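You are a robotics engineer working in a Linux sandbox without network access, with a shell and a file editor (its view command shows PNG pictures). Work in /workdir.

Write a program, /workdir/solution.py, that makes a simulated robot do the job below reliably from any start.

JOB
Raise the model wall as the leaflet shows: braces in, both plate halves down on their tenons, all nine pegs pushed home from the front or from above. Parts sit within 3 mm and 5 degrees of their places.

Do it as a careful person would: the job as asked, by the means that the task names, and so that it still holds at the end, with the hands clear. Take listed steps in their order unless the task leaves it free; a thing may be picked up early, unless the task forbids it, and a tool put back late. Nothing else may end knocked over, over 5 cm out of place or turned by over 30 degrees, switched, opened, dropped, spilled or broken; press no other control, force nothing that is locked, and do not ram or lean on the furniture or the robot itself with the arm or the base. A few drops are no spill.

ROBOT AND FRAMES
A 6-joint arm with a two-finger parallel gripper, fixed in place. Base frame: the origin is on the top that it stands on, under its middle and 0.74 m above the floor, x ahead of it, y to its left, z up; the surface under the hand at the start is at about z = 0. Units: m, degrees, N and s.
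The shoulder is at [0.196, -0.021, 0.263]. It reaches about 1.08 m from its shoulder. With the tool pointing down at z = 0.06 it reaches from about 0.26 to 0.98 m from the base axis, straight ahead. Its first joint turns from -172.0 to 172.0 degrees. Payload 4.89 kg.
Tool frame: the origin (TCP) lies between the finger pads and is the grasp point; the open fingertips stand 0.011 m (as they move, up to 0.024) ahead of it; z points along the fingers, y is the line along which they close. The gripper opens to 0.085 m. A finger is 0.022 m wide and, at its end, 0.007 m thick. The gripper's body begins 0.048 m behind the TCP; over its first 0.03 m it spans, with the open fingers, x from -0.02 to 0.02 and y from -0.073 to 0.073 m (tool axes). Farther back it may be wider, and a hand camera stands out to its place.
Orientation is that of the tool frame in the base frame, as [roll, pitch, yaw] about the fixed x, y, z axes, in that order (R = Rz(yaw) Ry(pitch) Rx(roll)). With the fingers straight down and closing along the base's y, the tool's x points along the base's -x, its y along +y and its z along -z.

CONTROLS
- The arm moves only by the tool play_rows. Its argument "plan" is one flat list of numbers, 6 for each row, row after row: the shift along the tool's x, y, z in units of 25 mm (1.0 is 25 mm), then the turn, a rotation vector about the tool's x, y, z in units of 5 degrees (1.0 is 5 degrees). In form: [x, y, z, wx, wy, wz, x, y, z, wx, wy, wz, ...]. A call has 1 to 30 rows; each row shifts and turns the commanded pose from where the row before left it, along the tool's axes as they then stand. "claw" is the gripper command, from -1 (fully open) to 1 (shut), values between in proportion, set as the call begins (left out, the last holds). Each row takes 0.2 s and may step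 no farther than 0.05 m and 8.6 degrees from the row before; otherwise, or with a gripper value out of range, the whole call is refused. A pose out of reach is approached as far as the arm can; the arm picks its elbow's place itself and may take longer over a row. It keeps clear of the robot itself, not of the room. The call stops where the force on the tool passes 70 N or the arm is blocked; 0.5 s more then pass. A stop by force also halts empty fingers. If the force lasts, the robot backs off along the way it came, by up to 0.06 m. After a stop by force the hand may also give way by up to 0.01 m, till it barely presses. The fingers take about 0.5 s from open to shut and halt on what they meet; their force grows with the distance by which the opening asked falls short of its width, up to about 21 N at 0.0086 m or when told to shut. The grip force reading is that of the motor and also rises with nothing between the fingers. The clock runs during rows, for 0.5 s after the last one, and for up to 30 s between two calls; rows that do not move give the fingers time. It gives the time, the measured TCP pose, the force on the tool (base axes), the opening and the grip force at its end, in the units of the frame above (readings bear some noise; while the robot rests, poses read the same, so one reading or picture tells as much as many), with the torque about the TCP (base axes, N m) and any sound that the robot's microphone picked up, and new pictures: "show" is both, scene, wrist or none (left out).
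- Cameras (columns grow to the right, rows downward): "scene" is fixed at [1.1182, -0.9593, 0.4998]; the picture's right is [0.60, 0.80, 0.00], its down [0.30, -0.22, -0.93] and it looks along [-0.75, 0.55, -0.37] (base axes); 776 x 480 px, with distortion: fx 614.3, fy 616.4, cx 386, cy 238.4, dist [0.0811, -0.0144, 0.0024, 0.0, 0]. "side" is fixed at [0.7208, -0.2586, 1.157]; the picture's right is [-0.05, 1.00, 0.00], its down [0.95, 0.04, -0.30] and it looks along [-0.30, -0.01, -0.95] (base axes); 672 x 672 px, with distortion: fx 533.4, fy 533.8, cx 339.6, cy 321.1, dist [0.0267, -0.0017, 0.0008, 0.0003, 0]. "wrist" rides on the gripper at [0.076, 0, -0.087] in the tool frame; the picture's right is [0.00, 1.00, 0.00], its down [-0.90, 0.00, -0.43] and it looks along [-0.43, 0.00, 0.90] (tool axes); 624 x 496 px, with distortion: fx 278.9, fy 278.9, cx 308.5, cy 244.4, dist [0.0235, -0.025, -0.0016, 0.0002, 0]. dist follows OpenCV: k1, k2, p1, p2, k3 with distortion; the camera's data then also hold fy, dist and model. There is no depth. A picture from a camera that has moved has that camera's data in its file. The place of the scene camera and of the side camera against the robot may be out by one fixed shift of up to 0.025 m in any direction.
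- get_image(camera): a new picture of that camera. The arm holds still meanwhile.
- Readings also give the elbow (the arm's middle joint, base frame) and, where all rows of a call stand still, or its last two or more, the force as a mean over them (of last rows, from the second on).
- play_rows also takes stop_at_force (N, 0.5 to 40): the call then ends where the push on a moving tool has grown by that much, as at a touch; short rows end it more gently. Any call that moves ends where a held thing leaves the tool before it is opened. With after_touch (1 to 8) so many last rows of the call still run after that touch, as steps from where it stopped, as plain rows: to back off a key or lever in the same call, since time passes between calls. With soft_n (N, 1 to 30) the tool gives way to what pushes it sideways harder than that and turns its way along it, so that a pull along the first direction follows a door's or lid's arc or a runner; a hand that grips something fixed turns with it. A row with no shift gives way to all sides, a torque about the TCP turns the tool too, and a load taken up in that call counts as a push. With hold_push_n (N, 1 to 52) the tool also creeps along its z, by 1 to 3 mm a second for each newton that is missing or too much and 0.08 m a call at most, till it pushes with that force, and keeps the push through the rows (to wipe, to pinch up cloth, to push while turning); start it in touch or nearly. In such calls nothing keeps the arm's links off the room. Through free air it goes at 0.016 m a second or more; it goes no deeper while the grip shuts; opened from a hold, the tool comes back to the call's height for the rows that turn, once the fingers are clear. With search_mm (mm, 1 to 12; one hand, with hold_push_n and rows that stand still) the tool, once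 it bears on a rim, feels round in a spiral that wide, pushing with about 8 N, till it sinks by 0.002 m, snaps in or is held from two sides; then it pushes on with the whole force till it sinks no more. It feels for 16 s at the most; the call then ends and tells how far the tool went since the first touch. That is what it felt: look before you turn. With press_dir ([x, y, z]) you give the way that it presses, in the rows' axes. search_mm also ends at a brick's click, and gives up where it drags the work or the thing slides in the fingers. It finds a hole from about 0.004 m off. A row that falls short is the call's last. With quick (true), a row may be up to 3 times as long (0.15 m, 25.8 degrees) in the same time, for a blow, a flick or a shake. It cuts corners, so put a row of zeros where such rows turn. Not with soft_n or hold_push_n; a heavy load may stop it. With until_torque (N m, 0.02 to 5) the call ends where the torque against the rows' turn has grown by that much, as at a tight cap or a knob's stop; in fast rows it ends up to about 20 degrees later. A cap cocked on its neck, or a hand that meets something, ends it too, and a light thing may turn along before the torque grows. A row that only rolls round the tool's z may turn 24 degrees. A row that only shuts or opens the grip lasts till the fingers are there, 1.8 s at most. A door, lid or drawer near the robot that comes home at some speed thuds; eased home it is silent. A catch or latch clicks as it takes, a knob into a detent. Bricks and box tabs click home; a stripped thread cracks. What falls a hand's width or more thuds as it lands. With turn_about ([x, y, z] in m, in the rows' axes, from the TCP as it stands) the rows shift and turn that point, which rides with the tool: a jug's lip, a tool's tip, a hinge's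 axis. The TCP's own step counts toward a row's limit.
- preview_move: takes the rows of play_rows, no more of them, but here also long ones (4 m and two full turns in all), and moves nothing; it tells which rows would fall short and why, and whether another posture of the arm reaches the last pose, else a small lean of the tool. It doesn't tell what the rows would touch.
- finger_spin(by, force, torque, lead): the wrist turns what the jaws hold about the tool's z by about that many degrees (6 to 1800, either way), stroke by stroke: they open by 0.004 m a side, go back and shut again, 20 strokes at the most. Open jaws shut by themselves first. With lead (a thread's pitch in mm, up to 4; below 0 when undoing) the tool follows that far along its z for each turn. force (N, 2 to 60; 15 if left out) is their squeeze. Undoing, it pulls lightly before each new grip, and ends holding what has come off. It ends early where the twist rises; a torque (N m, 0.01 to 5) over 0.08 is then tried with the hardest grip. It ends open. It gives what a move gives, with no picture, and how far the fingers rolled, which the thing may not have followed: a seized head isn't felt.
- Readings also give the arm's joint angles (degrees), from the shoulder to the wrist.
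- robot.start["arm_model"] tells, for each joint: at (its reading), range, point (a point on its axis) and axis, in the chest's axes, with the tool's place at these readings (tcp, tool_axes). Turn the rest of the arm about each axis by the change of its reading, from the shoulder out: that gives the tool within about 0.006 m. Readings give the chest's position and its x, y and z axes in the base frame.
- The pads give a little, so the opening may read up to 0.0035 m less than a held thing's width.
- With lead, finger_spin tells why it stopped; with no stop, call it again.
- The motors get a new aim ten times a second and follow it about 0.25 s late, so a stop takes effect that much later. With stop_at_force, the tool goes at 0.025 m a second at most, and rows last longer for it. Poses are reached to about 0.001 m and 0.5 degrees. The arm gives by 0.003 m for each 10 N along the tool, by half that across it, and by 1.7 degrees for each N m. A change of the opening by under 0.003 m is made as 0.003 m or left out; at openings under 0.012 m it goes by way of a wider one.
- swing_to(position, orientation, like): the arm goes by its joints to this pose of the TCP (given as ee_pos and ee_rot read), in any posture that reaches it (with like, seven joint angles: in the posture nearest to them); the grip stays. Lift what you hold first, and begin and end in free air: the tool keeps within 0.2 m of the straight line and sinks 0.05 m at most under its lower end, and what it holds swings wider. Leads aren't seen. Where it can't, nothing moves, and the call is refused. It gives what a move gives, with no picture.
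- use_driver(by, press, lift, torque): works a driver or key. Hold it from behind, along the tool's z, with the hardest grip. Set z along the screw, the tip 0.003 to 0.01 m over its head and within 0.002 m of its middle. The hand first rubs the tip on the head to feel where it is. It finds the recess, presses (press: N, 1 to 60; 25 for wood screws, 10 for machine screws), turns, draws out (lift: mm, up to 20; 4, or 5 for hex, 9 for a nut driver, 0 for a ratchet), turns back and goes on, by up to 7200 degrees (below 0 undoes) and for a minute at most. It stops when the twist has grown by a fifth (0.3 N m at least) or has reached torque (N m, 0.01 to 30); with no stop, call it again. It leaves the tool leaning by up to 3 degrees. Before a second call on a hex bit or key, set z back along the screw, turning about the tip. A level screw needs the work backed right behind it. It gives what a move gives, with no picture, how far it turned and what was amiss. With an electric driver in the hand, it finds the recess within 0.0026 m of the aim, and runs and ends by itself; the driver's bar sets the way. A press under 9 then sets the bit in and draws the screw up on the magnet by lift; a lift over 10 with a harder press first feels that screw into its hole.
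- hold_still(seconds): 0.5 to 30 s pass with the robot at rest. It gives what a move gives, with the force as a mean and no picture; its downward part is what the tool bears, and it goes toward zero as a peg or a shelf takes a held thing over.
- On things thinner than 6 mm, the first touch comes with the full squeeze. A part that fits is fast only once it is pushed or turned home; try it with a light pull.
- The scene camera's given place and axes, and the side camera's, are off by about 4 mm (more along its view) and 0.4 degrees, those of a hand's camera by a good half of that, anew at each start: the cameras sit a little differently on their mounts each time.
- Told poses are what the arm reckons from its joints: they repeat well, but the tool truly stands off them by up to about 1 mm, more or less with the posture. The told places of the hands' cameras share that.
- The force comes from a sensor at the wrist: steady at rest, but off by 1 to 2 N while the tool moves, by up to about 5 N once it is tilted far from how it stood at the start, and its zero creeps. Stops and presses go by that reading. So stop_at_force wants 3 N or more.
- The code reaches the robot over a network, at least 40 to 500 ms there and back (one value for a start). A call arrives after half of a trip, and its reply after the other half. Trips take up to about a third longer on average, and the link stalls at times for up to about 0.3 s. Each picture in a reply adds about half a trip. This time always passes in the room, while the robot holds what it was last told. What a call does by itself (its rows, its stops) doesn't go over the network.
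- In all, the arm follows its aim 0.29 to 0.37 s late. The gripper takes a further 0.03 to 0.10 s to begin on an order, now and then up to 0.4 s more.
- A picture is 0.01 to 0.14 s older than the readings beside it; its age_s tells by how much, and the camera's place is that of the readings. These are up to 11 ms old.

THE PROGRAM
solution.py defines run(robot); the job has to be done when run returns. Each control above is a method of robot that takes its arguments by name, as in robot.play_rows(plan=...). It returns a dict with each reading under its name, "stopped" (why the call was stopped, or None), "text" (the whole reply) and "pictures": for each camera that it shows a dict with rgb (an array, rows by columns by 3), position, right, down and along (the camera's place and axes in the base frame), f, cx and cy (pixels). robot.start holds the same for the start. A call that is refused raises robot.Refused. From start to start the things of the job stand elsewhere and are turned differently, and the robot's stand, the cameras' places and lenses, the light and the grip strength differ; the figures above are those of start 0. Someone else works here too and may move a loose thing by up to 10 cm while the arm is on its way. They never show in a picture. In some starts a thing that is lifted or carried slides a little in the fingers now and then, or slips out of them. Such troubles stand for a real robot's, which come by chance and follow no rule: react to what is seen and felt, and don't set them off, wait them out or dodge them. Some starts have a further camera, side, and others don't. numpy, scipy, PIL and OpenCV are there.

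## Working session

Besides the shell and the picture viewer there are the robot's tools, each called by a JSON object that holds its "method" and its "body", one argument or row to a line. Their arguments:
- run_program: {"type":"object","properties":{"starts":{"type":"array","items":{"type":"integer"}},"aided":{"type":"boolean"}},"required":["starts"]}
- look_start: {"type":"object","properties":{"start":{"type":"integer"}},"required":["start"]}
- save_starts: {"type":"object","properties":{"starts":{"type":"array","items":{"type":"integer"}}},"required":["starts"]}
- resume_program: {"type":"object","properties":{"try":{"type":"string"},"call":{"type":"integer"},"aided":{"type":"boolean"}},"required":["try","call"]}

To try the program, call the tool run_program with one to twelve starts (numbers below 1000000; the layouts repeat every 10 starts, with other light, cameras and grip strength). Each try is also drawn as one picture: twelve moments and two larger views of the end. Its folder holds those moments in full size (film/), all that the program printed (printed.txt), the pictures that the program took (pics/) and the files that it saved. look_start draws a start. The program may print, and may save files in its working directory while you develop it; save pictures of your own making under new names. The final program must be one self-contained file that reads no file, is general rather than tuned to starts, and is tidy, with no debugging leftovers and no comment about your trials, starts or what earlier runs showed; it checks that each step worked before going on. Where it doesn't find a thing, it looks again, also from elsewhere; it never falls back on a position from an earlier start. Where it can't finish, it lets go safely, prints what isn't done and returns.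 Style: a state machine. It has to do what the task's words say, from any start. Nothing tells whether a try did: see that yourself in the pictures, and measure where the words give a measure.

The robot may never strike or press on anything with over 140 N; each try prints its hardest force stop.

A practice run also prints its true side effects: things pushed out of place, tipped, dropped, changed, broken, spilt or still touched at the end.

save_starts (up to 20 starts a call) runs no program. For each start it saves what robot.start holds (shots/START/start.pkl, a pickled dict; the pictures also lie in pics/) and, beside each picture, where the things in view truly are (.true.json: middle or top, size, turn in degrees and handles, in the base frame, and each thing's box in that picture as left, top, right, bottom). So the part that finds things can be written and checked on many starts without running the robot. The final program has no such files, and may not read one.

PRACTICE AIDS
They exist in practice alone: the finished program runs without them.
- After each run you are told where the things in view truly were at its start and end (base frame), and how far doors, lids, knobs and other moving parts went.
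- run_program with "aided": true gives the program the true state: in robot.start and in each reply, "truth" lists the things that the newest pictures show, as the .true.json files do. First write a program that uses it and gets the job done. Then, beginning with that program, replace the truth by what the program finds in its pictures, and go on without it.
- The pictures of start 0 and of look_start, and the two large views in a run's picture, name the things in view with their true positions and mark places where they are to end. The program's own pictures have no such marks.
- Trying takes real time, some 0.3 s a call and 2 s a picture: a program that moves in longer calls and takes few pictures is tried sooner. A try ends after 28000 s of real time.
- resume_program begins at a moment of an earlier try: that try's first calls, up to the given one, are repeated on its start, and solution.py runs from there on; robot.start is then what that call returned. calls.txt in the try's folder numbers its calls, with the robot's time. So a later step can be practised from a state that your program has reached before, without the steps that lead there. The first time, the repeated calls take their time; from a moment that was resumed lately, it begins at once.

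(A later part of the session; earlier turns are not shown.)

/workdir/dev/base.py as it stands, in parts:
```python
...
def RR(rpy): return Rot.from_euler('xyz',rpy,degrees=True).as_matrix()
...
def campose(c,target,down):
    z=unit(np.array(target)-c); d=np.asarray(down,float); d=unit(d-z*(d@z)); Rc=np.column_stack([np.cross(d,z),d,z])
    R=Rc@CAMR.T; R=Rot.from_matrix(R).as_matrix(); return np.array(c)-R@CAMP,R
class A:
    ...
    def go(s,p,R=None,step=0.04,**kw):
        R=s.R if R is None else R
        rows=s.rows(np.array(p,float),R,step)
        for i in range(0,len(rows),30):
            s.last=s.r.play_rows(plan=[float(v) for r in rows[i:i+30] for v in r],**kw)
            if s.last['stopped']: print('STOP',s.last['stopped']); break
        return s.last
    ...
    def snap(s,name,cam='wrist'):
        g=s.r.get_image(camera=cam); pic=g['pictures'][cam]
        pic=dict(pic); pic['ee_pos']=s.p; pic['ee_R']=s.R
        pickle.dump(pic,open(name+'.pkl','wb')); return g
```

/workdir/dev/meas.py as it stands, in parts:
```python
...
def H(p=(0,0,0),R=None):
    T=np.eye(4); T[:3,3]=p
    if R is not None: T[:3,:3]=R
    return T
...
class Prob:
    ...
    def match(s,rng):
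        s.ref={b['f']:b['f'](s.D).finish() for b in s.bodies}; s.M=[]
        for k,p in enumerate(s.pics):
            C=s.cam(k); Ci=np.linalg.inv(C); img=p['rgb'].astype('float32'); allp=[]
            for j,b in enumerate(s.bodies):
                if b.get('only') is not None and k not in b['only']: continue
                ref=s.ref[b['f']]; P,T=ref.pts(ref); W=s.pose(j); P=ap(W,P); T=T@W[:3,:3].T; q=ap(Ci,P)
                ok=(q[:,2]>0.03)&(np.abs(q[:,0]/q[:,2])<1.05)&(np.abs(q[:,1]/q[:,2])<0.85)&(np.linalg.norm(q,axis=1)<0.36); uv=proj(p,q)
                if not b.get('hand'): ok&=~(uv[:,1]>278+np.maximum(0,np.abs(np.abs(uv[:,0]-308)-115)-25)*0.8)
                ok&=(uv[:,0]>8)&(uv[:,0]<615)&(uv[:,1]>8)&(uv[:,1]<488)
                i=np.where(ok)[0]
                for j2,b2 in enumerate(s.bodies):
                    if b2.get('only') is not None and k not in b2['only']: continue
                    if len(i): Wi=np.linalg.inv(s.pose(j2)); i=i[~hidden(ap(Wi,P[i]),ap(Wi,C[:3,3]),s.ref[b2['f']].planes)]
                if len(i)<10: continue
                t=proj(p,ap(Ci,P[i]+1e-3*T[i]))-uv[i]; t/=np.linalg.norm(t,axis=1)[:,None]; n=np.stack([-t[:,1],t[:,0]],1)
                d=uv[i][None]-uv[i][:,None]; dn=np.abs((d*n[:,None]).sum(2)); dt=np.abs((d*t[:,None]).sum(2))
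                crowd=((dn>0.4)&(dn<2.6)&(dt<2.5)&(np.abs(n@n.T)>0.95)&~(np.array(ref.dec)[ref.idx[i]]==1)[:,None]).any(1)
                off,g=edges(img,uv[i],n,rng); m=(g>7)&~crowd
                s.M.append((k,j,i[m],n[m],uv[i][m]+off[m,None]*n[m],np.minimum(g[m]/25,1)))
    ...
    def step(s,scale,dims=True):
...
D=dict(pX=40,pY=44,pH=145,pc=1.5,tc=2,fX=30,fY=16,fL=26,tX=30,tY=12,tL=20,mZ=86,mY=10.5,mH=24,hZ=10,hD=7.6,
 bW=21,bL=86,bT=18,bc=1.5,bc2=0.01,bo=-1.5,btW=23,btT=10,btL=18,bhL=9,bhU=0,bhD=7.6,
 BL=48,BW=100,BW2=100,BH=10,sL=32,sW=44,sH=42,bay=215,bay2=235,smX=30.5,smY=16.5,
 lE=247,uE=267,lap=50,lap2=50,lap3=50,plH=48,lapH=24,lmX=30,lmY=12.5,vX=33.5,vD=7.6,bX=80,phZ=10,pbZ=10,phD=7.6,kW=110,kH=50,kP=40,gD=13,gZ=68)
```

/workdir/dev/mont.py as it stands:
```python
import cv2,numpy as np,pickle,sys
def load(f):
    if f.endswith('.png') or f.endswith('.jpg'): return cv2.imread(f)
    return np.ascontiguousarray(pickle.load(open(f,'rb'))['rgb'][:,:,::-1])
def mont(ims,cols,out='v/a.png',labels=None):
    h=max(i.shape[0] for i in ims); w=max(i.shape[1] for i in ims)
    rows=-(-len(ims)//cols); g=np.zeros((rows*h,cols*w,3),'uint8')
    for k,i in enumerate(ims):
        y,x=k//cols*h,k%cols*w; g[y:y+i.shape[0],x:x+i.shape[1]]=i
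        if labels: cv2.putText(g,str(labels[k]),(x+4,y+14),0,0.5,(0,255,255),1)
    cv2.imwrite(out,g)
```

View /workdir/v/a.png

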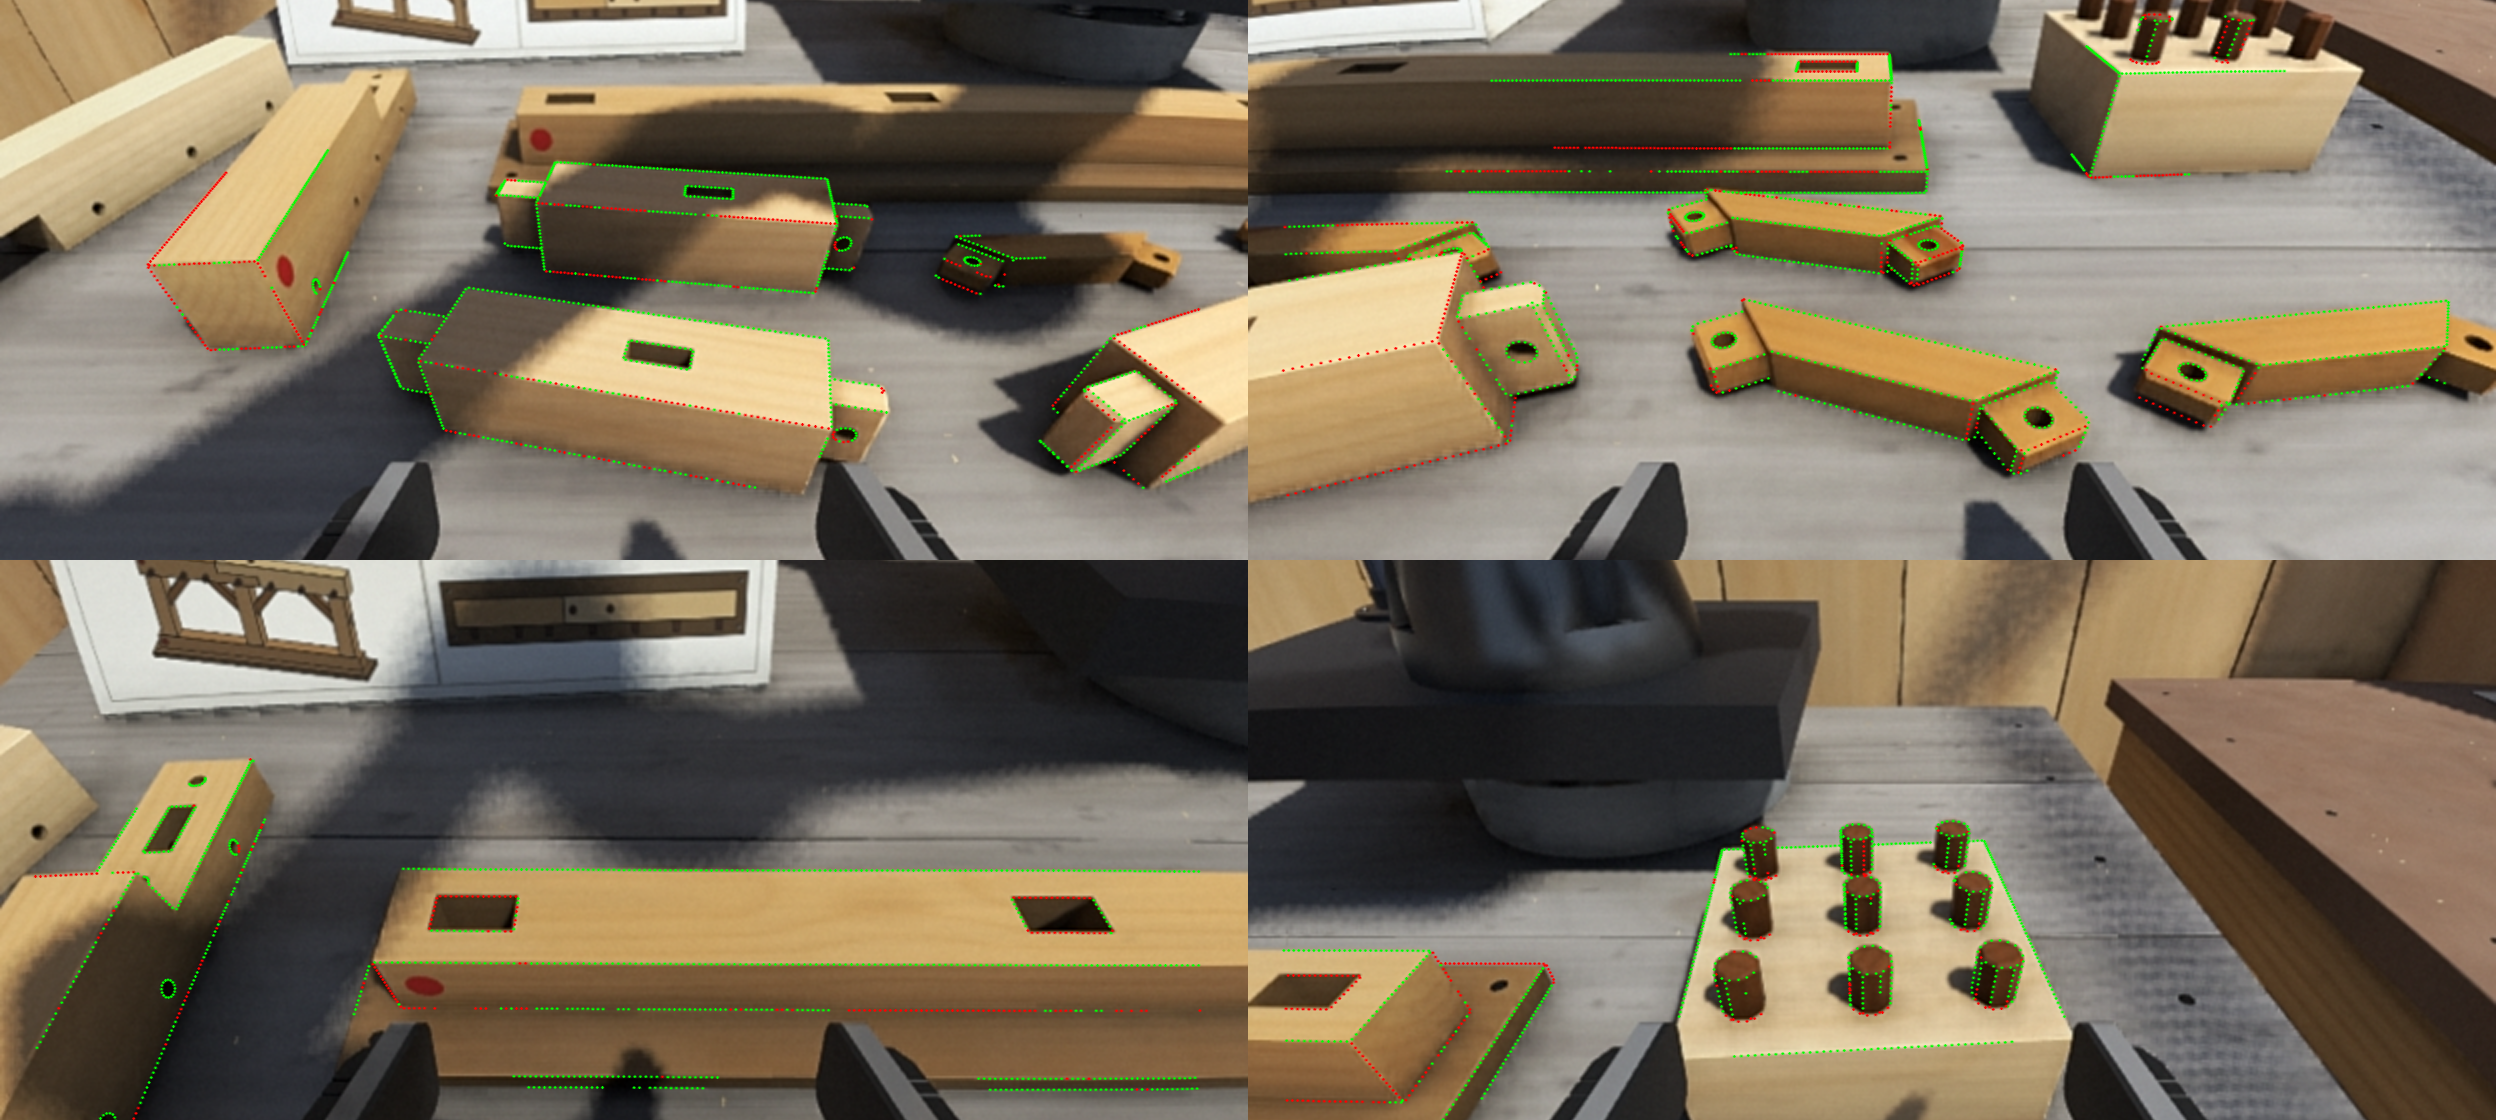

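```bash
cd /workdir; cat > dev/ex3.py <<'EOF'
def run(robot):
    a=A(robot)
    a.go([0.35,-0.46,0.3])
    def view(name,t,az,el,d,dn):
        t=np.array(t); az=np.radians(az); el=np.radians(el); dn=np.radians(dn)
        v=np.array([np.cos(az)*np.cos(el),np.sin(az)*np.cos(el),np.sin(el)])
        p,R=campose(t+v*d,t,[np.cos(dn),np.sin(dn),0])
        a.go([a.p[0],a.p[1],max(a.p[2],0.2)]); a.go([p[0],p[1],max(p[2],0.2)],R)
        a.go(p,R); print(name,a.last['ee_pos'],np.round(p,4),a.last['joint angles'],'reach' in a.last['text']); a.last=robot.hold_still(seconds=0.5); a.snap(name)
    view('a0',[0.42,-0.42,0.03],0,90,0.2,0)
    for k,c in enumerate([-0.7,-0.4,-0.1,0.2,0.5,0.8,1.0]):
        a.last=robot.play_rows(plan=[0]*6*6,claw=c); print(c,a.last['grip_width'],a.last['gripper_force']); a.snap('f%d'%k)
    a.last=robot.play_rows(plan=[0]*6*6,claw=-1)
    view('a1',[0.42,-0.42,0.03],90,70,0.22,90)
    view('a2',[0.30,-0.62,0.03],90,50,0.24,90)
    view('a3',[0.38,-0.75,0.03],90,60,0.24,90)
    view('a4',[0.24,-0.74,0.03],90,65,0.24,90)
    view('a5',[0.27,-0.44,0.03],90,80,0.2,90)
    view('a6',[0.36,-0.2,0.03],90,60,0.2,90)
    view('a7',[0.42,0.0,0.01],90,70,0.17,90)
    view('a8',[0.42,0.0,0.01],0,80,0.17,0)
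    view('a9',[0.42,0.0,0.01],-90,70,0.17,-90)
    view('a10',[0.28,0.06,0.04],-90,65,0.22,-90)
    view('a11',[0.36,-0.22,0.03],-90,60,0.2,-90)
    view('a12',[0.4,-0.42,0.03],-90,60,0.2,-90)
    view('a13',[0.32,-0.68,0.03],-90,75,0.24,-90)
EOF
cat dev/base.py dev/ex3.py > solution.py
```

```text
(no output)
```

{"method": "run_program", "body": {
  "starts": [0]
}}

```text
start 0: the program ran to its end; ended at 142 s after 86 calls; force stops 0; side effects: none; picture: runs/004_start0/film.png
truly, at the start (base frame, m): model post middle [0.494, -0.444, 0.02], turned 77.0 degrees; model post middle [0.378, -0.414, 0.02], turned 82.0 degrees; model post middle [0.486, -0.189, 0.02], turned 109.0 degrees; knee brace middle [0.399, -0.215, 0.009], turned 92.0 degrees; knee brace middle [0.379, -0.029, 0.009], turned 77.0 degrees; knee brace middle [0.466, -0.003, 0.009], turned 70.0 degrees; knee brace middle [0.457, 0.142, 0.009], turned 98.0 degrees; lower plate half middle [0.303, -0.624, 0.024], turned -176.0 degrees; upper plate half middle [0.31, -0.766, 0.024], turned 165.0 degrees; headed peg middle [0.282, 0.13, 0.037], turned 94.0 degrees; headed peg middle [0.242, 0.127, 0.037], turned 94.0 degrees; headed peg middle [0.202, 0.125, 0.037], turned 94.0 degrees; headed peg middle [0.28, 0.17, 0.037], turned 94.0 degrees; headed peg middle [0.24, 0.167, 0.037], turned 94.0 degrees; headed peg middle [0.2, 0.165, 0.037], turned 94.0 degrees; headed peg middle [0.277, 0.21, 0.037], turned 94.0 degrees
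truly, at the end (base frame, m): model post middle [0.494, -0.444, 0.02], turned 77.0 degrees; model post middle [0.378, -0.414, 0.02], turned 82.0 degrees; model post middle [0.486, -0.189, 0.02], turned 109.0 degrees; knee brace middle [0.399, -0.215, 0.009], turned 92.0 degrees; knee brace middle [0.379, -0.029, 0.009], turned 77.0 degrees; knee brace middle [0.466, -0.003, 0.009], turned 70.0 degrees; knee brace middle [0.457, 0.142, 0.009], turned 98.0 degrees; lower plate half middle [0.303, -0.624, 0.024], turned -176.0 degrees; upper plate half middle [0.31, -0.766, 0.024], turned 165.0 degrees; headed peg middle [0.282, 0.13, 0.037], turned 94.0 degrees; headed peg middle [0.242, 0.127, 0.037], turned 94.0 degrees; headed peg middle [0.202, 0.125, 0.037], turned 94.0 degrees; headed peg middle [0.28, 0.17, 0.037], turned 94.0 degrees; headed peg middle [0.24, 0.167, 0.037], turned 94.0 degrees; headed peg middle [0.2, 0.165, 0.037], turned 94.0 degrees; headed peg middle [0.277, 0.21, 0.037], turned 94.0 degrees
a0 [0.4517, -0.4188, 0.1192] [ 0.4514 -0.42    0.1188] [-52.1, 34.0, 0.0, 95.6, 113.2, 109.8, -49.0] False
-0.7 0.0719 0.0
-0.4 0.0601 0.0
-0.1 0.0472 0.0
0.2 0.034 0.1
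0.5 0.0211 0.1
0.8 0.0079 0.1
1.0 0.0 16.1
a1 [0.4202, -0.3528, 0.1211] [ 0.42   -0.3533  0.1215] [-46.0, 33.3, 0.0, 137.0, 206.4, 119.8, -145.7] False
a2 [0.3005, -0.5134, 0.1084] [ 0.3    -0.5132  0.1085] [-71.5, 54.7, 0.0, 130.6, 249.8, 106.6, -172.0] False
a3 [0.3809, -0.6581, 0.1263] [ 0.38   -0.6584  0.1259] [-68.9, 49.4, 0.0, 106.4, 209.6, 107.1, -168.0] False
a4 [0.2417, -0.6565, 0.145] [ 0.24   -0.6571  0.1335] [-84.0, 40.5, 0.0, 117.5, 208.1, 95.1, -175.2] True
a5 [0.2709, -0.3931, 0.1116] [ 0.27   -0.3937  0.112 ] [-74.6, 25.9, 0.0, 149.3, 209.2, 98.4, -167.5] False
a6 [0.3593, -0.1282, 0.0918] [ 0.36   -0.1284  0.0912] [-12.4, 42.5, 0.0, 153.1, 212.7, 143.7, -110.9] False
a7 [0.42, 0.0499, 0.0536] [0.42   0.0496 0.0545] [13.1, 30.7, 0.0, 136.4, 153.9, 133.8, -71.5] False
a8 [0.461, -0.0007, 0.0619] [0.4611 0.     0.0625] [-14.5, 29.8, 0.0, 113.9, 108.9, 98.2, -11.7] False
a9 [0.4203, -0.0503, 0.0544] [ 0.42   -0.0496  0.0545] [-50.1, 24.6, 0.0, 133.5, 120.1, 62.9, 30.4] False
a10 [0.2793, -0.0147, 0.1263] [ 0.28   -0.0144  0.1254] [-69.4, -0.6, 0.0, 148.9, 99.3, 74.2, 13.2] False
a11 [0.3607, -0.2911, 0.0912] [ 0.36   -0.2916  0.0912] [-72.0, 35.7, 0.0, 104.1, 85.6, 75.2, 10.2] False
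a12 [0.3995, -0.4915, 0.091] [ 0.4    -0.4916  0.0912] [-73.8, 56.9, 0.0, 61.4, 63.6, 76.8, 9.4] False
a13 [0.3426, -0.6634, 0.1951] [ 0.32   -0.7436  0.1463] [-80.1, 77.2, 0.0, 1.1, 34.0, 82.9, 7.2] True
```

```bash
cd /workdir; cat > dev/m2.py <<'EOF'
import sys; sys.path.insert(0,'dev')
from m1 import *
pics+= [pickle.load(open(f'runs/004_start0/a{n}.pkl','rb')) for n in range(14)]
D1,cal,bp=pickle.load(open('dev/fit1.pkl','rb'))
D1.update(z0=0.,plH=48,gZ=68,bT=18,pY=44,sH=44,BH=12,kH=50)
for b in B: b['T']=(lambda f:lambda d:H((0,0,d['z0']*1e-3))@f(d))(b['T'])
P=Prob(D1,B,pics,[k for k in D1 if k not in('pc','tc','bc','bc2')]); P.cal=cal; P.bp=bp
for it,(rng,sc) in enumerate([(5,2),(4,1),(3,1),(3,.7),(2,.5),(2,.5),(2,.4),(2,.4),(2,.4),(2,.4)]):
    P.match(rng); r=P.step(sc,it>=1)
print(r)
np.set_printoptions(precision=2,suppress=True); print(P.cal); print(P.vp[:,:3].std(0),np.abs(P.vp).max(0)); print(P.bp[:,[0,1,5]].T)
print(' '.join(f"{k}={P.D[k]:.2f}" for k,s in zip(P.free,P.sd)))
P.match(2); pickle.dump((P.D,P.cal,P.bp),open('dev/fit2.pkl','wb'))
from mont import load
mont([load('runs/004_start0/a0.pkl')[220:]]+[load(f'runs/004_start0/f{k}.pkl')[220:] for k in (1,2,3,4,6)],3)
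EOF
python3 dev/m2.py
```

```text
(np.float64(0.17081882059571069), 37449)
[-1.96  2.42 -2.56 -0.02  0.02  0.04]
[0.13 0.16 0.22] [0.31 0.32 0.44 0.03 0.05 0.05]
[[ 0.99  0.36  1.37  0.46  0.84  0.06  0.58  0.26  0.42  0.29  0.4 ]
 [-1.12 -0.09 -0.93 -1.13 -0.39 -0.88 -0.45  0.14  0.19 -0.47 -0.27]
 [ 0.25 -0.1   0.39 -0.18 -0.25  0.34 -0.34 -0.42  0.38 -0.05 -0.19]]
pX=38.70 pY=44.01 pH=143.95 fX=29.89 fY=16.29 fL=25.95 tX=30.18 tY=12.19 tL=21.07 mZ=83.88 mY=10.48 mH=24.08 hZ=10.38 hD=7.55 bW=21.02 bL=84.45 bT=16.57 bo=0.23 btW=24.19 btT=9.93 btL=18.60 bhL=10.53 bhU=0.01 bhD=7.61 BL=49.94 BW=100.06 BW2=100.62 BH=10.58 sL=31.77 sW=44.04 sH=42.58 bay=215.18 bay2=235.11 smX=30.46 smY=16.33 lE=247.22 uE=267.15 lap=50.47 lap2=50.13 lap3=50.25 plH=46.66 lapH=23.46 lmX=30.63 lmY=12.58 vX=34.02 vD=7.48 bX=80.07 phZ=9.98 pbZ=9.94 phD=7.09 kW=119.93 kH=48.51 kP=39.96 gD=12.72 gZ=66.07 z0=0.23
```

View /workdir/v/a.png

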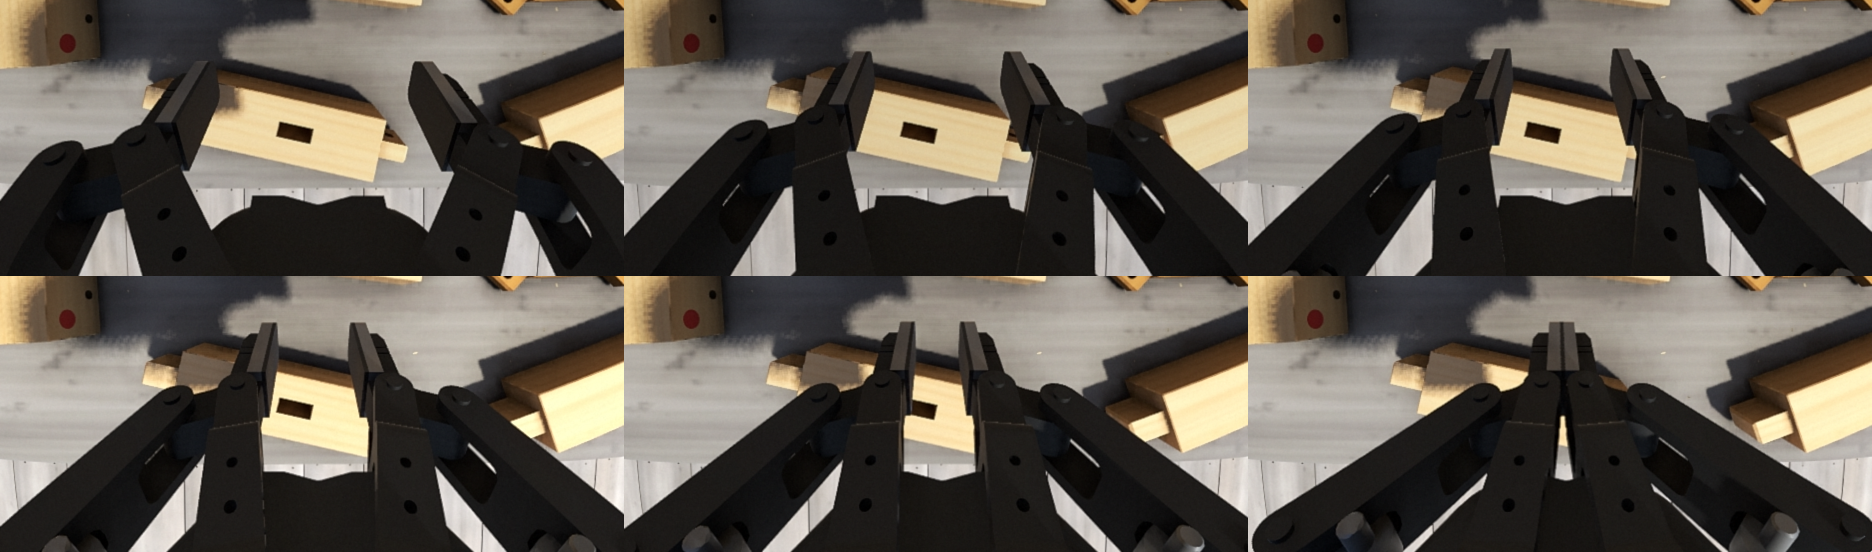

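```bash
cd /workdir; cat > dev/ex4.py <<'EOF'
def run(robot):
    a=A(robot)
    def pr(tag):
        L=a.last; print(tag,L['t'],np.round(np.array(L['ee_pos'])*1e3,1),L['ee_rot'],L['ft_force'],L['moment'],L['grip_width'],L['stopped'])
    a.go([0.27,-0.36,0.2]); pr('go')
    print(repr(a.last['ee_pos']))
    for k in range(3): a.last=robot.play_rows(plan=[0]*6); pr('zero')
    for k in range(6): a.last=robot.play_rows(plan=[0.008,0,0,0,0,0]); pr('x+0.2')
    for k in range(6): a.last=robot.play_rows(plan=[-0.008,0,0,0,0,0]); pr('x-0.2')
    for k in range(3): a.last=robot.play_rows(plan=[0,0.04,0,0,0,0]); pr('y+1')
    for k in range(3): a.last=robot.play_rows(plan=[0,-0.04,0,0,0,0]); pr('y-1')
    for k in range(3): a.last=robot.play_rows(plan=[0,0,0,0,0.04,0]); pr('ry+.2')
    for k in range(3): a.last=robot.play_rows(plan=[0,0,0,0,-0.04,0]); pr('ry-.2')
    a.go([0.27,-0.36,0.08],RR([180,0,180]),claw=1); pr('low')
    a.go([0.27,-0.36,0.055],stop_at_force=5); pr('touch'); print(a.last['text'])
    for k in range(2): a.last=robot.hold_still(seconds=0.5); pr('hold')
    a.last=robot.play_rows(plan=[0]*6); pr('zero')
    for k in range(5): a.last=robot.play_rows(plan=[0,0,0.04,0,0,0]); pr('z+1')
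    a.last=robot.play_rows(plan=[0]*6); pr('zero')
    for k in range(3): a.last=robot.play_rows(plan=[0,0,-0.04,0,0,0]); pr('z-1')
    a.last=robot.play_rows(plan=[0]*6*8,hold_push_n=20); pr('push'); print(a.last['text'])
    a.last=robot.play_rows(plan=[0]*6); pr('zero')
    a.go([0.27,-0.36,0.15]); pr('up')
    print(robot.preview_move(plan=[0,0,0,0,0,3]))
EOF
cat dev/base.py dev/ex4.py > solution.py
cat > dev/m3.py <<'EOF'
import sys; sys.path.insert(0,'dev')
from m1 import *
import meas
pics+= [pickle.load(open(f'runs/004_start0/a{n}.pkl','rb')) for n in range(14)]
D1,cal,bp=pickle.load(open('dev/fit2.pkl','rb'))
D1.update(z0=-1.,pX=40,plH=48,gZ=68,bT=18,pY=44,sH=44,BH=12,kH=50)
for b in B: b['T']=(lambda f:lambda d:H((0,0,d['z0']*1e-3))@f(d))(b['T'])
P=Prob(D1,B,pics,[k for k in D1 if k not in('pc','tc','bc','bc2','pX')]); P.cal=cal; P.bp=bp
for it,(rng,sc) in enumerate([(3,1),(3,.7),(2,.5),(2,.5),(2,.4),(2,.4),(2,.4),(2,.4)]):
    P.match(rng); r=P.step(sc,True)
print(r)
np.set_printoptions(precision=2,suppress=True); print(P.cal); print(P.vp[:,:3].std(0),np.abs(P.vp).max(0)); print(P.bp[:,[0,1,5]].T)
print(' '.join(f"{k}={P.D[k]:.2f}" for k,s in zip(P.free,P.sd)))
P.match(2); pickle.dump((P.D,P.cal,P.bp),open('dev/fit3.pkl','wb'))
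EOF
sed -i "s/ok&=(uv\[:,0\]>8)/ok\&=(P[:,2]>0.002)\&(uv[:,0]>8)/" dev/meas.py; python3 dev/m3.py
```

```text
(np.float64(0.1776362955569845), 32501)
[-1.95  2.44 -2.64 -0.01  0.02  0.05]
[0.14 0.15 0.21] [0.33 0.38 0.46 0.03 0.03 0.03]
[[ 1.03  0.35  1.35  0.44  0.8   0.08  0.63  0.32  0.42  0.3   0.38]
 [-1.2  -0.15 -0.81 -1.13 -0.35 -0.81 -0.33  0.19  0.42 -0.49 -0.19]
 [ 0.27 -0.09  0.41 -0.18 -0.23  0.3  -0.33 -0.4   0.37 -0.06 -0.19]]
pY=43.98 pH=143.93 fX=30.72 fY=16.24 fL=25.92 tX=30.87 tY=12.21 tL=20.92 mZ=83.85 mY=10.47 mH=24.09 hZ=10.25 hD=7.97 bW=21.01 bL=84.44 bT=17.62 bo=0.24 btW=24.16 btT=10.94 btL=18.70 bhL=10.54 bhU=0.01 bhD=7.60 BL=50.06 BW=100.18 BW2=100.23 BH=12.02 sL=31.84 sW=44.02 sH=43.88 bay=215.12 bay2=235.09 smX=30.42 smY=16.31 lE=247.08 uE=266.96 lap=50.41 lap2=50.07 lap3=50.02 plH=48.26 lapH=25.06 lmX=30.61 lmY=12.57 vX=33.99 vD=7.47 bX=80.06 phZ=11.65 pbZ=11.61 phD=7.07 kW=119.92 kH=49.63 kP=39.99 gD=12.72 gZ=67.17 z0=-0.92
```

{"method": "run_program", "body": {
  "starts": [0],
  "aided": true
}}

```text
start 0: the program ran to its end; ended at 61 s after 46 calls; force stops 0; side effects: none; picture: runs/005_start0/film.png
truly, at the start (base frame, m): model post middle [0.494, -0.444, 0.02], turned 77.0 degrees; model post middle [0.378, -0.414, 0.02], turned 82.0 degrees; model post middle [0.486, -0.189, 0.02], turned 109.0 degrees; knee brace middle [0.399, -0.215, 0.009], turned 92.0 degrees; knee brace middle [0.379, -0.029, 0.009], turned 77.0 degrees; knee brace middle [0.466, -0.003, 0.009], turned 70.0 degrees; knee brace middle [0.457, 0.142, 0.009], turned 98.0 degrees; lower plate half middle [0.303, -0.624, 0.024], turned -176.0 degrees; upper plate half middle [0.31, -0.766, 0.024], turned 165.0 degrees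; headed peg middle [0.282, 0.13, 0.037], turned 94.0 degrees; headed peg middle [0.242, 0.127, 0.037], turned 94.0 degrees; headed peg middle [0.202, 0.125, 0.037], turned 94.0 degrees; headed peg middle [0.28, 0.17, 0.037], turned 94.0 degrees; headed peg middle [0.24, 0.167, 0.037], turned 94.0 degrees; headed peg middle [0.2, 0.165, 0.037], turned 94.0 degrees; headed peg middle [0.277, 0.21, 0.037], turned 94.0 degrees
truly, at the end (base frame, m): model post middle [0.494, -0.444, 0.02], turned 77.0 degrees; model post middle [0.378, -0.414, 0.02], turned 82.0 degrees; model post middle [0.486, -0.189, 0.02], turned 109.0 degrees; knee brace middle [0.399, -0.215, 0.009], turned 92.0 degrees; knee brace middle [0.379, -0.029, 0.009], turned 77.0 degrees; knee brace middle [0.466, -0.003, 0.009], turned 70.0 degrees; knee brace middle [0.457, 0.142, 0.009], turned 98.0 degrees; lower plate half middle [0.303, -0.624, 0.024], turned -176.0 degrees; upper plate half middle [0.31, -0.766, 0.024], turned 165.0 degrees; headed peg middle [0.282, 0.13, 0.037], turned 94.0 degrees; headed peg middle [0.242, 0.127, 0.037], turned 94.0 degrees; headed peg middle [0.202, 0.125, 0.037], turned 94.0 degrees; headed peg middle [0.28, 0.17, 0.037], turned 94.0 degrees; headed peg middle [0.24, 0.167, 0.037], turned 94.0 degrees; headed peg middle [0.2, 0.165, 0.037], turned 94.0 degrees; headed peg middle [0.277, 0.21, 0.037], turned 94.0 degrees
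8.1] [0.14, -0.02, 0.0] 0.0 None
up 59.9 [ 270.4 -359.9  143.8] [180.0, 0.0, 179.9] [0.2, 0.1, -0.4] [0.0, 0.05, -0.01] 0.0 None
{'stopped': None, 'text': 'every row is in reach', 'every row is in reach': '', 'truth': [{'name': 'model post', 'centre': [0.494, -0.444, 0.02], 'size': [0.04, 0.044, 0.191], 'yaw': 77.0, 'tilt': 90, 'foot_top_z': [0.0, 0.04]}, {'name': 'model post', 'centre': [0.378, -0.414, 0.02], 'size': [0.04, 0.044, 0.191], 'yaw': 82.0, 'tilt': 90, 'foot_top_z': [0.0, 0.04]}, {'name': 'model post', 'centre': [0.486, -0.189, 0.02], 'size': [0.04, 0.044, 0.191], 'yaw': 109.0, 'tilt': 90, 'foot_top_z': [0.0, 0.04]}, {'name': 'knee brace', 'centre': [0.399, -0.215, 0.009], 'size': [0.126, 0.031, 0.018], 'yaw': 92.0, 'tilt': 0, 'foot_top_z': [0.0, 0.018]}, {'name': 'knee brace', 'centre': [0.379, -0.029, 0.009], 'size': [0.126, 0.031, 0.018], 'yaw': 77.0, 'tilt': 0, 'foot_top_z': [0.0, 0.018]}, {'name': 'knee brace', 'centre': [0.466, -0.003, 0.009], 'size': [0.126, 0.031, 0.018], 'yaw': 70.0, 'tilt': 0, 'foot_top_z': [0.0, 0.018]}, {'name': 'knee brace', 'centre': [0.457, 0.142, 0.009], 'size': [0.126, 0.031, 0.018], 'yaw': 98.0, 'tilt': 0, 'foot_top_z': [0.0, 0.018]}, {'name': 'lower plate half', 'centre': [0.303, -0.624, 0.024], 'size': [0.297, 0.044, 0.048], 'yaw': -176.0, 'tilt': 0, 'foot_top_z': [0.0, 0.048]}, {'name': 'upper plate half', 'centre': [0.31, -0.766, 0.024], 'size': [0.317, 0.044, 0.048], 'yaw': 165.0, 'tilt': 0, 'foot_top_z': [0.0, 0.048]}, {'name': 'headed peg', 'centre': [0.282, 0.13, 0.037], 'size': [0.013, 0.013, 0.062], 'yaw': 94.0, 'tilt': 0, 'foot_top_z': [0.006, 0.068]}, {'name': 'headed peg', 'centre': [0.242, 0.127, 0.037], 'size': [0.013, 0.013, 0.062], 'yaw': 94.0, 'tilt': 0, 'foot_top_z': [0.006, 0.068]}, {'name': 'headed peg',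 'centre': [0.202, 0.125, 0.037], 'size': [0.013, 0.013, 0.062], 'yaw': 94.0, 'tilt': 0, 'foot_top_z': [0.006, 0.068]}, {'name': 'headed peg', 'centre': [0.28, 0.17, 0.037], 'size': [0.013, 0.013, 0.062], 'yaw': 94.0, 'tilt': 0, 'foot_top_z': [0.006, 0.068]}, {'name': 'headed peg', 'centre': [0.24, 0.167, 0.037], 'size': [0.013, 0.013, 0.062], 'yaw': 94.0, 'tilt': 0, 'foot_top_z': [0.006, 0.068]}, {'name': 'headed peg', 'centre': [0.2, 0.165, 0.037], 'size': [0.013, 0.013, 0.062], 'yaw': 94.0, 'tilt': 0, 'foot_top_z': [0.006, 0.068]}, {'name': 'headed peg', 'centre': [0.277, 0.21, 0.037], 'size': [0.013, 0.013, 0.062], 'yaw': 94.0, 'tilt': 0, 'foot_top_z': [0.006, 0.068]}], 'pictures': {}}
```

```bash
cd /workdir; head -c 4500 runs/005_start0/printed.txt
```

```text
go 2.0 [ 269.6 -359.2  200.1] [-179.8, -0.1, 179.9] [-0.5, 0.1, 0.2] [-0.01, -0.06, -0.01] 0.0851 None
[0.2696, -0.3592, 0.2001]
zero 3.3 [ 269.2 -359.5  200.2] [-179.9, 0.0, 179.9] [-0.6, 0.1, -0.1] [-0.01, -0.07, -0.01] 0.0851 None
zero 4.5 [ 269.2 -359.5  200.2] [-179.9, 0.0, 179.9] [-0.7, 0.0, 0.3] [-0.01, -0.09, 0.0] 0.0851 None
zero 5.7 [ 269.2 -359.5  200.2] [-179.9, 0.0, 179.9] [-0.7, -0.2, 0.1] [0.03, -0.09, -0.01] 0.0851 None
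x+0.2 6.9 [ 269.2 -359.5  200.2] [-179.9, 0.0, 179.9] [-0.8, 0.1, 0.4] [-0.02, -0.11, 0.0] 0.0851 None
x+0.2 8.2 [ 269.3 -359.5  200.2] [-179.9, 0.0, 179.9] [-0.5, 0.1, 0.5] [-0.01, -0.06, -0.01] 0.0851 None
x+0.2 9.4 [ 269.2 -359.5  200.2] [-179.9, 0.0, 179.9] [-0.8, -0.2, 0.4] [0.01, -0.1, -0.01] 0.0851 None
x+0.2 10.7 [ 269.2 -359.5  200.2] [-179.9, 0.0, 179.9] [-0.4, -0.1, 0.3] [0.02, -0.05, 0.0] 0.0851 None
x+0.2 12.0 [ 269.3 -359.5  200.2] [-179.9, 0.0, 179.9] [-0.7, 0.1, 0.1] [-0.02, -0.08, 0.0] 0.0851 None
x+0.2 13.2 [ 268.1 -359.8  200.1] [-179.9, 0.0, 179.9] [-0.7, 0.0, 0.2] [0.01, -0.09, 0.0] 0.0851 None
x-0.2 14.5 [ 268.1 -359.8  200.1] [-179.9, 0.0, 179.9] [-0.4, 0.0, 0.1] [0.0, -0.06, -0.01] 0.0851 None
x-0.2 15.7 [ 268.9 -360.3  200.2] [-179.9, 0.0, 179.9] [-0.1, -0.1, -0.2] [0.02, -0.01, 0.0] 0.0851 None
x-0.2 17.0 [ 268.9 -360.2  200.1] [-179.9, 0.0, 179.9] [-0.2, 0.1, 0.1] [-0.02, -0.02, -0.01] 0.0851 None
x-0.2 18.1 [ 269.4 -359.8  200.1] [-179.9, 0.0, 179.9] [-0.3, -0.5, -0.3] [0.07, -0.04, -0.01] 0.0851 None
x-0.2 19.4 [ 269.4 -359.8  200.2] [-179.9, 0.0, 179.9] [-0.5, 0.0, -0.2] [0.01, -0.07, 0.0] 0.0851 None
x-0.2 20.7 [ 269.4 -359.8  200.2] [-179.9, 0.0, 179.9] [-0.4, -0.3, 0.2] [0.04, -0.03, -0.01] 0.0851 None
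y+1 21.9 [ 269.9 -358.5  200. ] [-179.9, 0.0, 179.9] [-0.2, -0.1, -0.1] [0.02, -0.03, -0.01] 0.0851 None
y+1 23.1 [ 269.2 -358.   200. ] [-179.9, 0.0, 179.9] [0.0, 0.1, -0.4] [-0.01, -0.01, 0.0] 0.0851 None
y+1 24.4 [ 269.8 -357.4  200. ] [-179.9, 0.0, 179.9] [-0.3, -0.2, 0.0] [0.03, -0.03, 0.0] 0.0851 None
y-1 25.7 [ 269.8 -357.4  200. ] [-179.9, 0.0, 179.9] [-0.2, -0.1, -0.3] [0.02, -0.02, 0.01] 0.0851 None
y-1 27.0 [ 270.1 -358.7  200.1] [-179.9, 0.0, 179.9] [0.1, 0.3, 0.0] [-0.03, 0.04, 0.0] 0.0851 None
y-1 28.4 [ 269.5 -359.6  199.8] [-179.9, 0.0, 179.9] [-0.2, 0.3, 0.0] [-0.04, -0.01, -0.01] 0.0851 None
ry+.2 29.6 [ 269.5 -359.6  199.8] [-179.9, 0.0, 179.9] [-0.1, 0.2, -0.1] [-0.02, 0.01, -0.01] 0.0851 None
ry+.2 30.9 [ 269.5 -359.8  199.9] [179.8, -0.4, 179.9] [0.1, 0.2, 0.3] [-0.02, 0.04, 0.0] 0.0851 None
ry+.2 32.1 [ 269.6 -359.6  199.7] [-179.8, -0.7, 179.9] [-0.4, 0.5, 0.1] [-0.05, -0.03, 0.01] 0.0851 None
ry-.2 33.3 [ 269.6 -359.6  199.7] [-179.8, -0.7, 179.9] [-0.6, 0.6, 0.3] [-0.07, -0.07, 0.0] 0.0851 None
ry-.2 34.5 [ 269.6 -359.5  199.6] [-179.9, 0.0, 179.9] [-0.3, 0.5, 0.0] [-0.06, -0.01, 0.01] 0.0851 None
ry-.2 35.7 [ 269.5 -359.6  199.7] [-179.9, 0.0, 179.9] [-0.2, 0.5, -0.1] [-0.07, 0.01, 0.0] 0.0851 None
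low 37.3 [ 270.3 -360.1   80.6] [179.8, -0.1, 179.9] [-0.5, 0.2, 0.0] [-0.02, -0.05, 0.01] 0.0 None
STOP stopped in row 1: the force on the tool changed by as much as was asked; the commanded pose now lies on the row's line, as far along as the tool got
touch 39.2 [ 269.8 -359.7   68.1] [179.9, -0.1, 179.9] [-0.3, 0.4, 2.0] [0.0, -0.03, 0.01] 0.0 stopped in row 1: the force on the tool changed by as much as was asked; the commanded pose now lies on the row's line, as far along as the tool got
t: 39.2
ee_pos: [0.2698, -0.3597, 0.0681]
ee_rot: [179.9, -0.1, 179.9]
ft_force: [-0.3, 0.4, 2.0]
moment: [0.0, -0.03, 0.01]
grip_width: 0.0
gripper_force: 16.3
joint angles: [-78.5, 18.1, 0.0, 137.4, 155.3, 90.0, -78.4]
elbow: [0.093, -0.1279, 0.6669]
joints allow a turn about the tool's z of: [250.0, -90.0]
chest position: [0.0, 0.0, 0.263]
chest axes: [[1.0, 0.0, 0.0], [0.0, 1.0, 0.0], [0.0, 0.0, 1.0]]
stopped in row 1: the force on the tool changed by as much as was asked; the commanded pose now lies on the row's line, as far along as the tool got
hold 40.6 [ 269.8 -359.8   68.1] [179.9, -0.1, 179.9] [-0.2, 0.1, 0.5] [0.01, 0.0, 0.0] 0.0 None
hold 42.1 [ 269.8 -359.8   68.1] [179.9, -0.1, 179.9] [-0.2, -0.2, 0.5] [0.05, -0.02, 0.0] 0.0 None
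zero 43.3 [ 269.8 -359.8   68.1] [179.9, -0.1, 179.9] [-0.4, -0.2, 0.4] [0.04, -0.05, 0.0] 0.0 None
z+1 44.6 [ 269.8 -359.8   68.1] [179.9, 0.0, 179.9] [-0.5, 0.7, 3.3] [0.04, -0.03, -0.01] 0.0 None
z+1 45.8 [ 269.8 -359.8   68.1] [179.9, 0.0, 179.9] [-0.5, 1.6, 6.1] [0.04, 0.0, -0.01] 0.0 None
z+1 47.1 [ 
```

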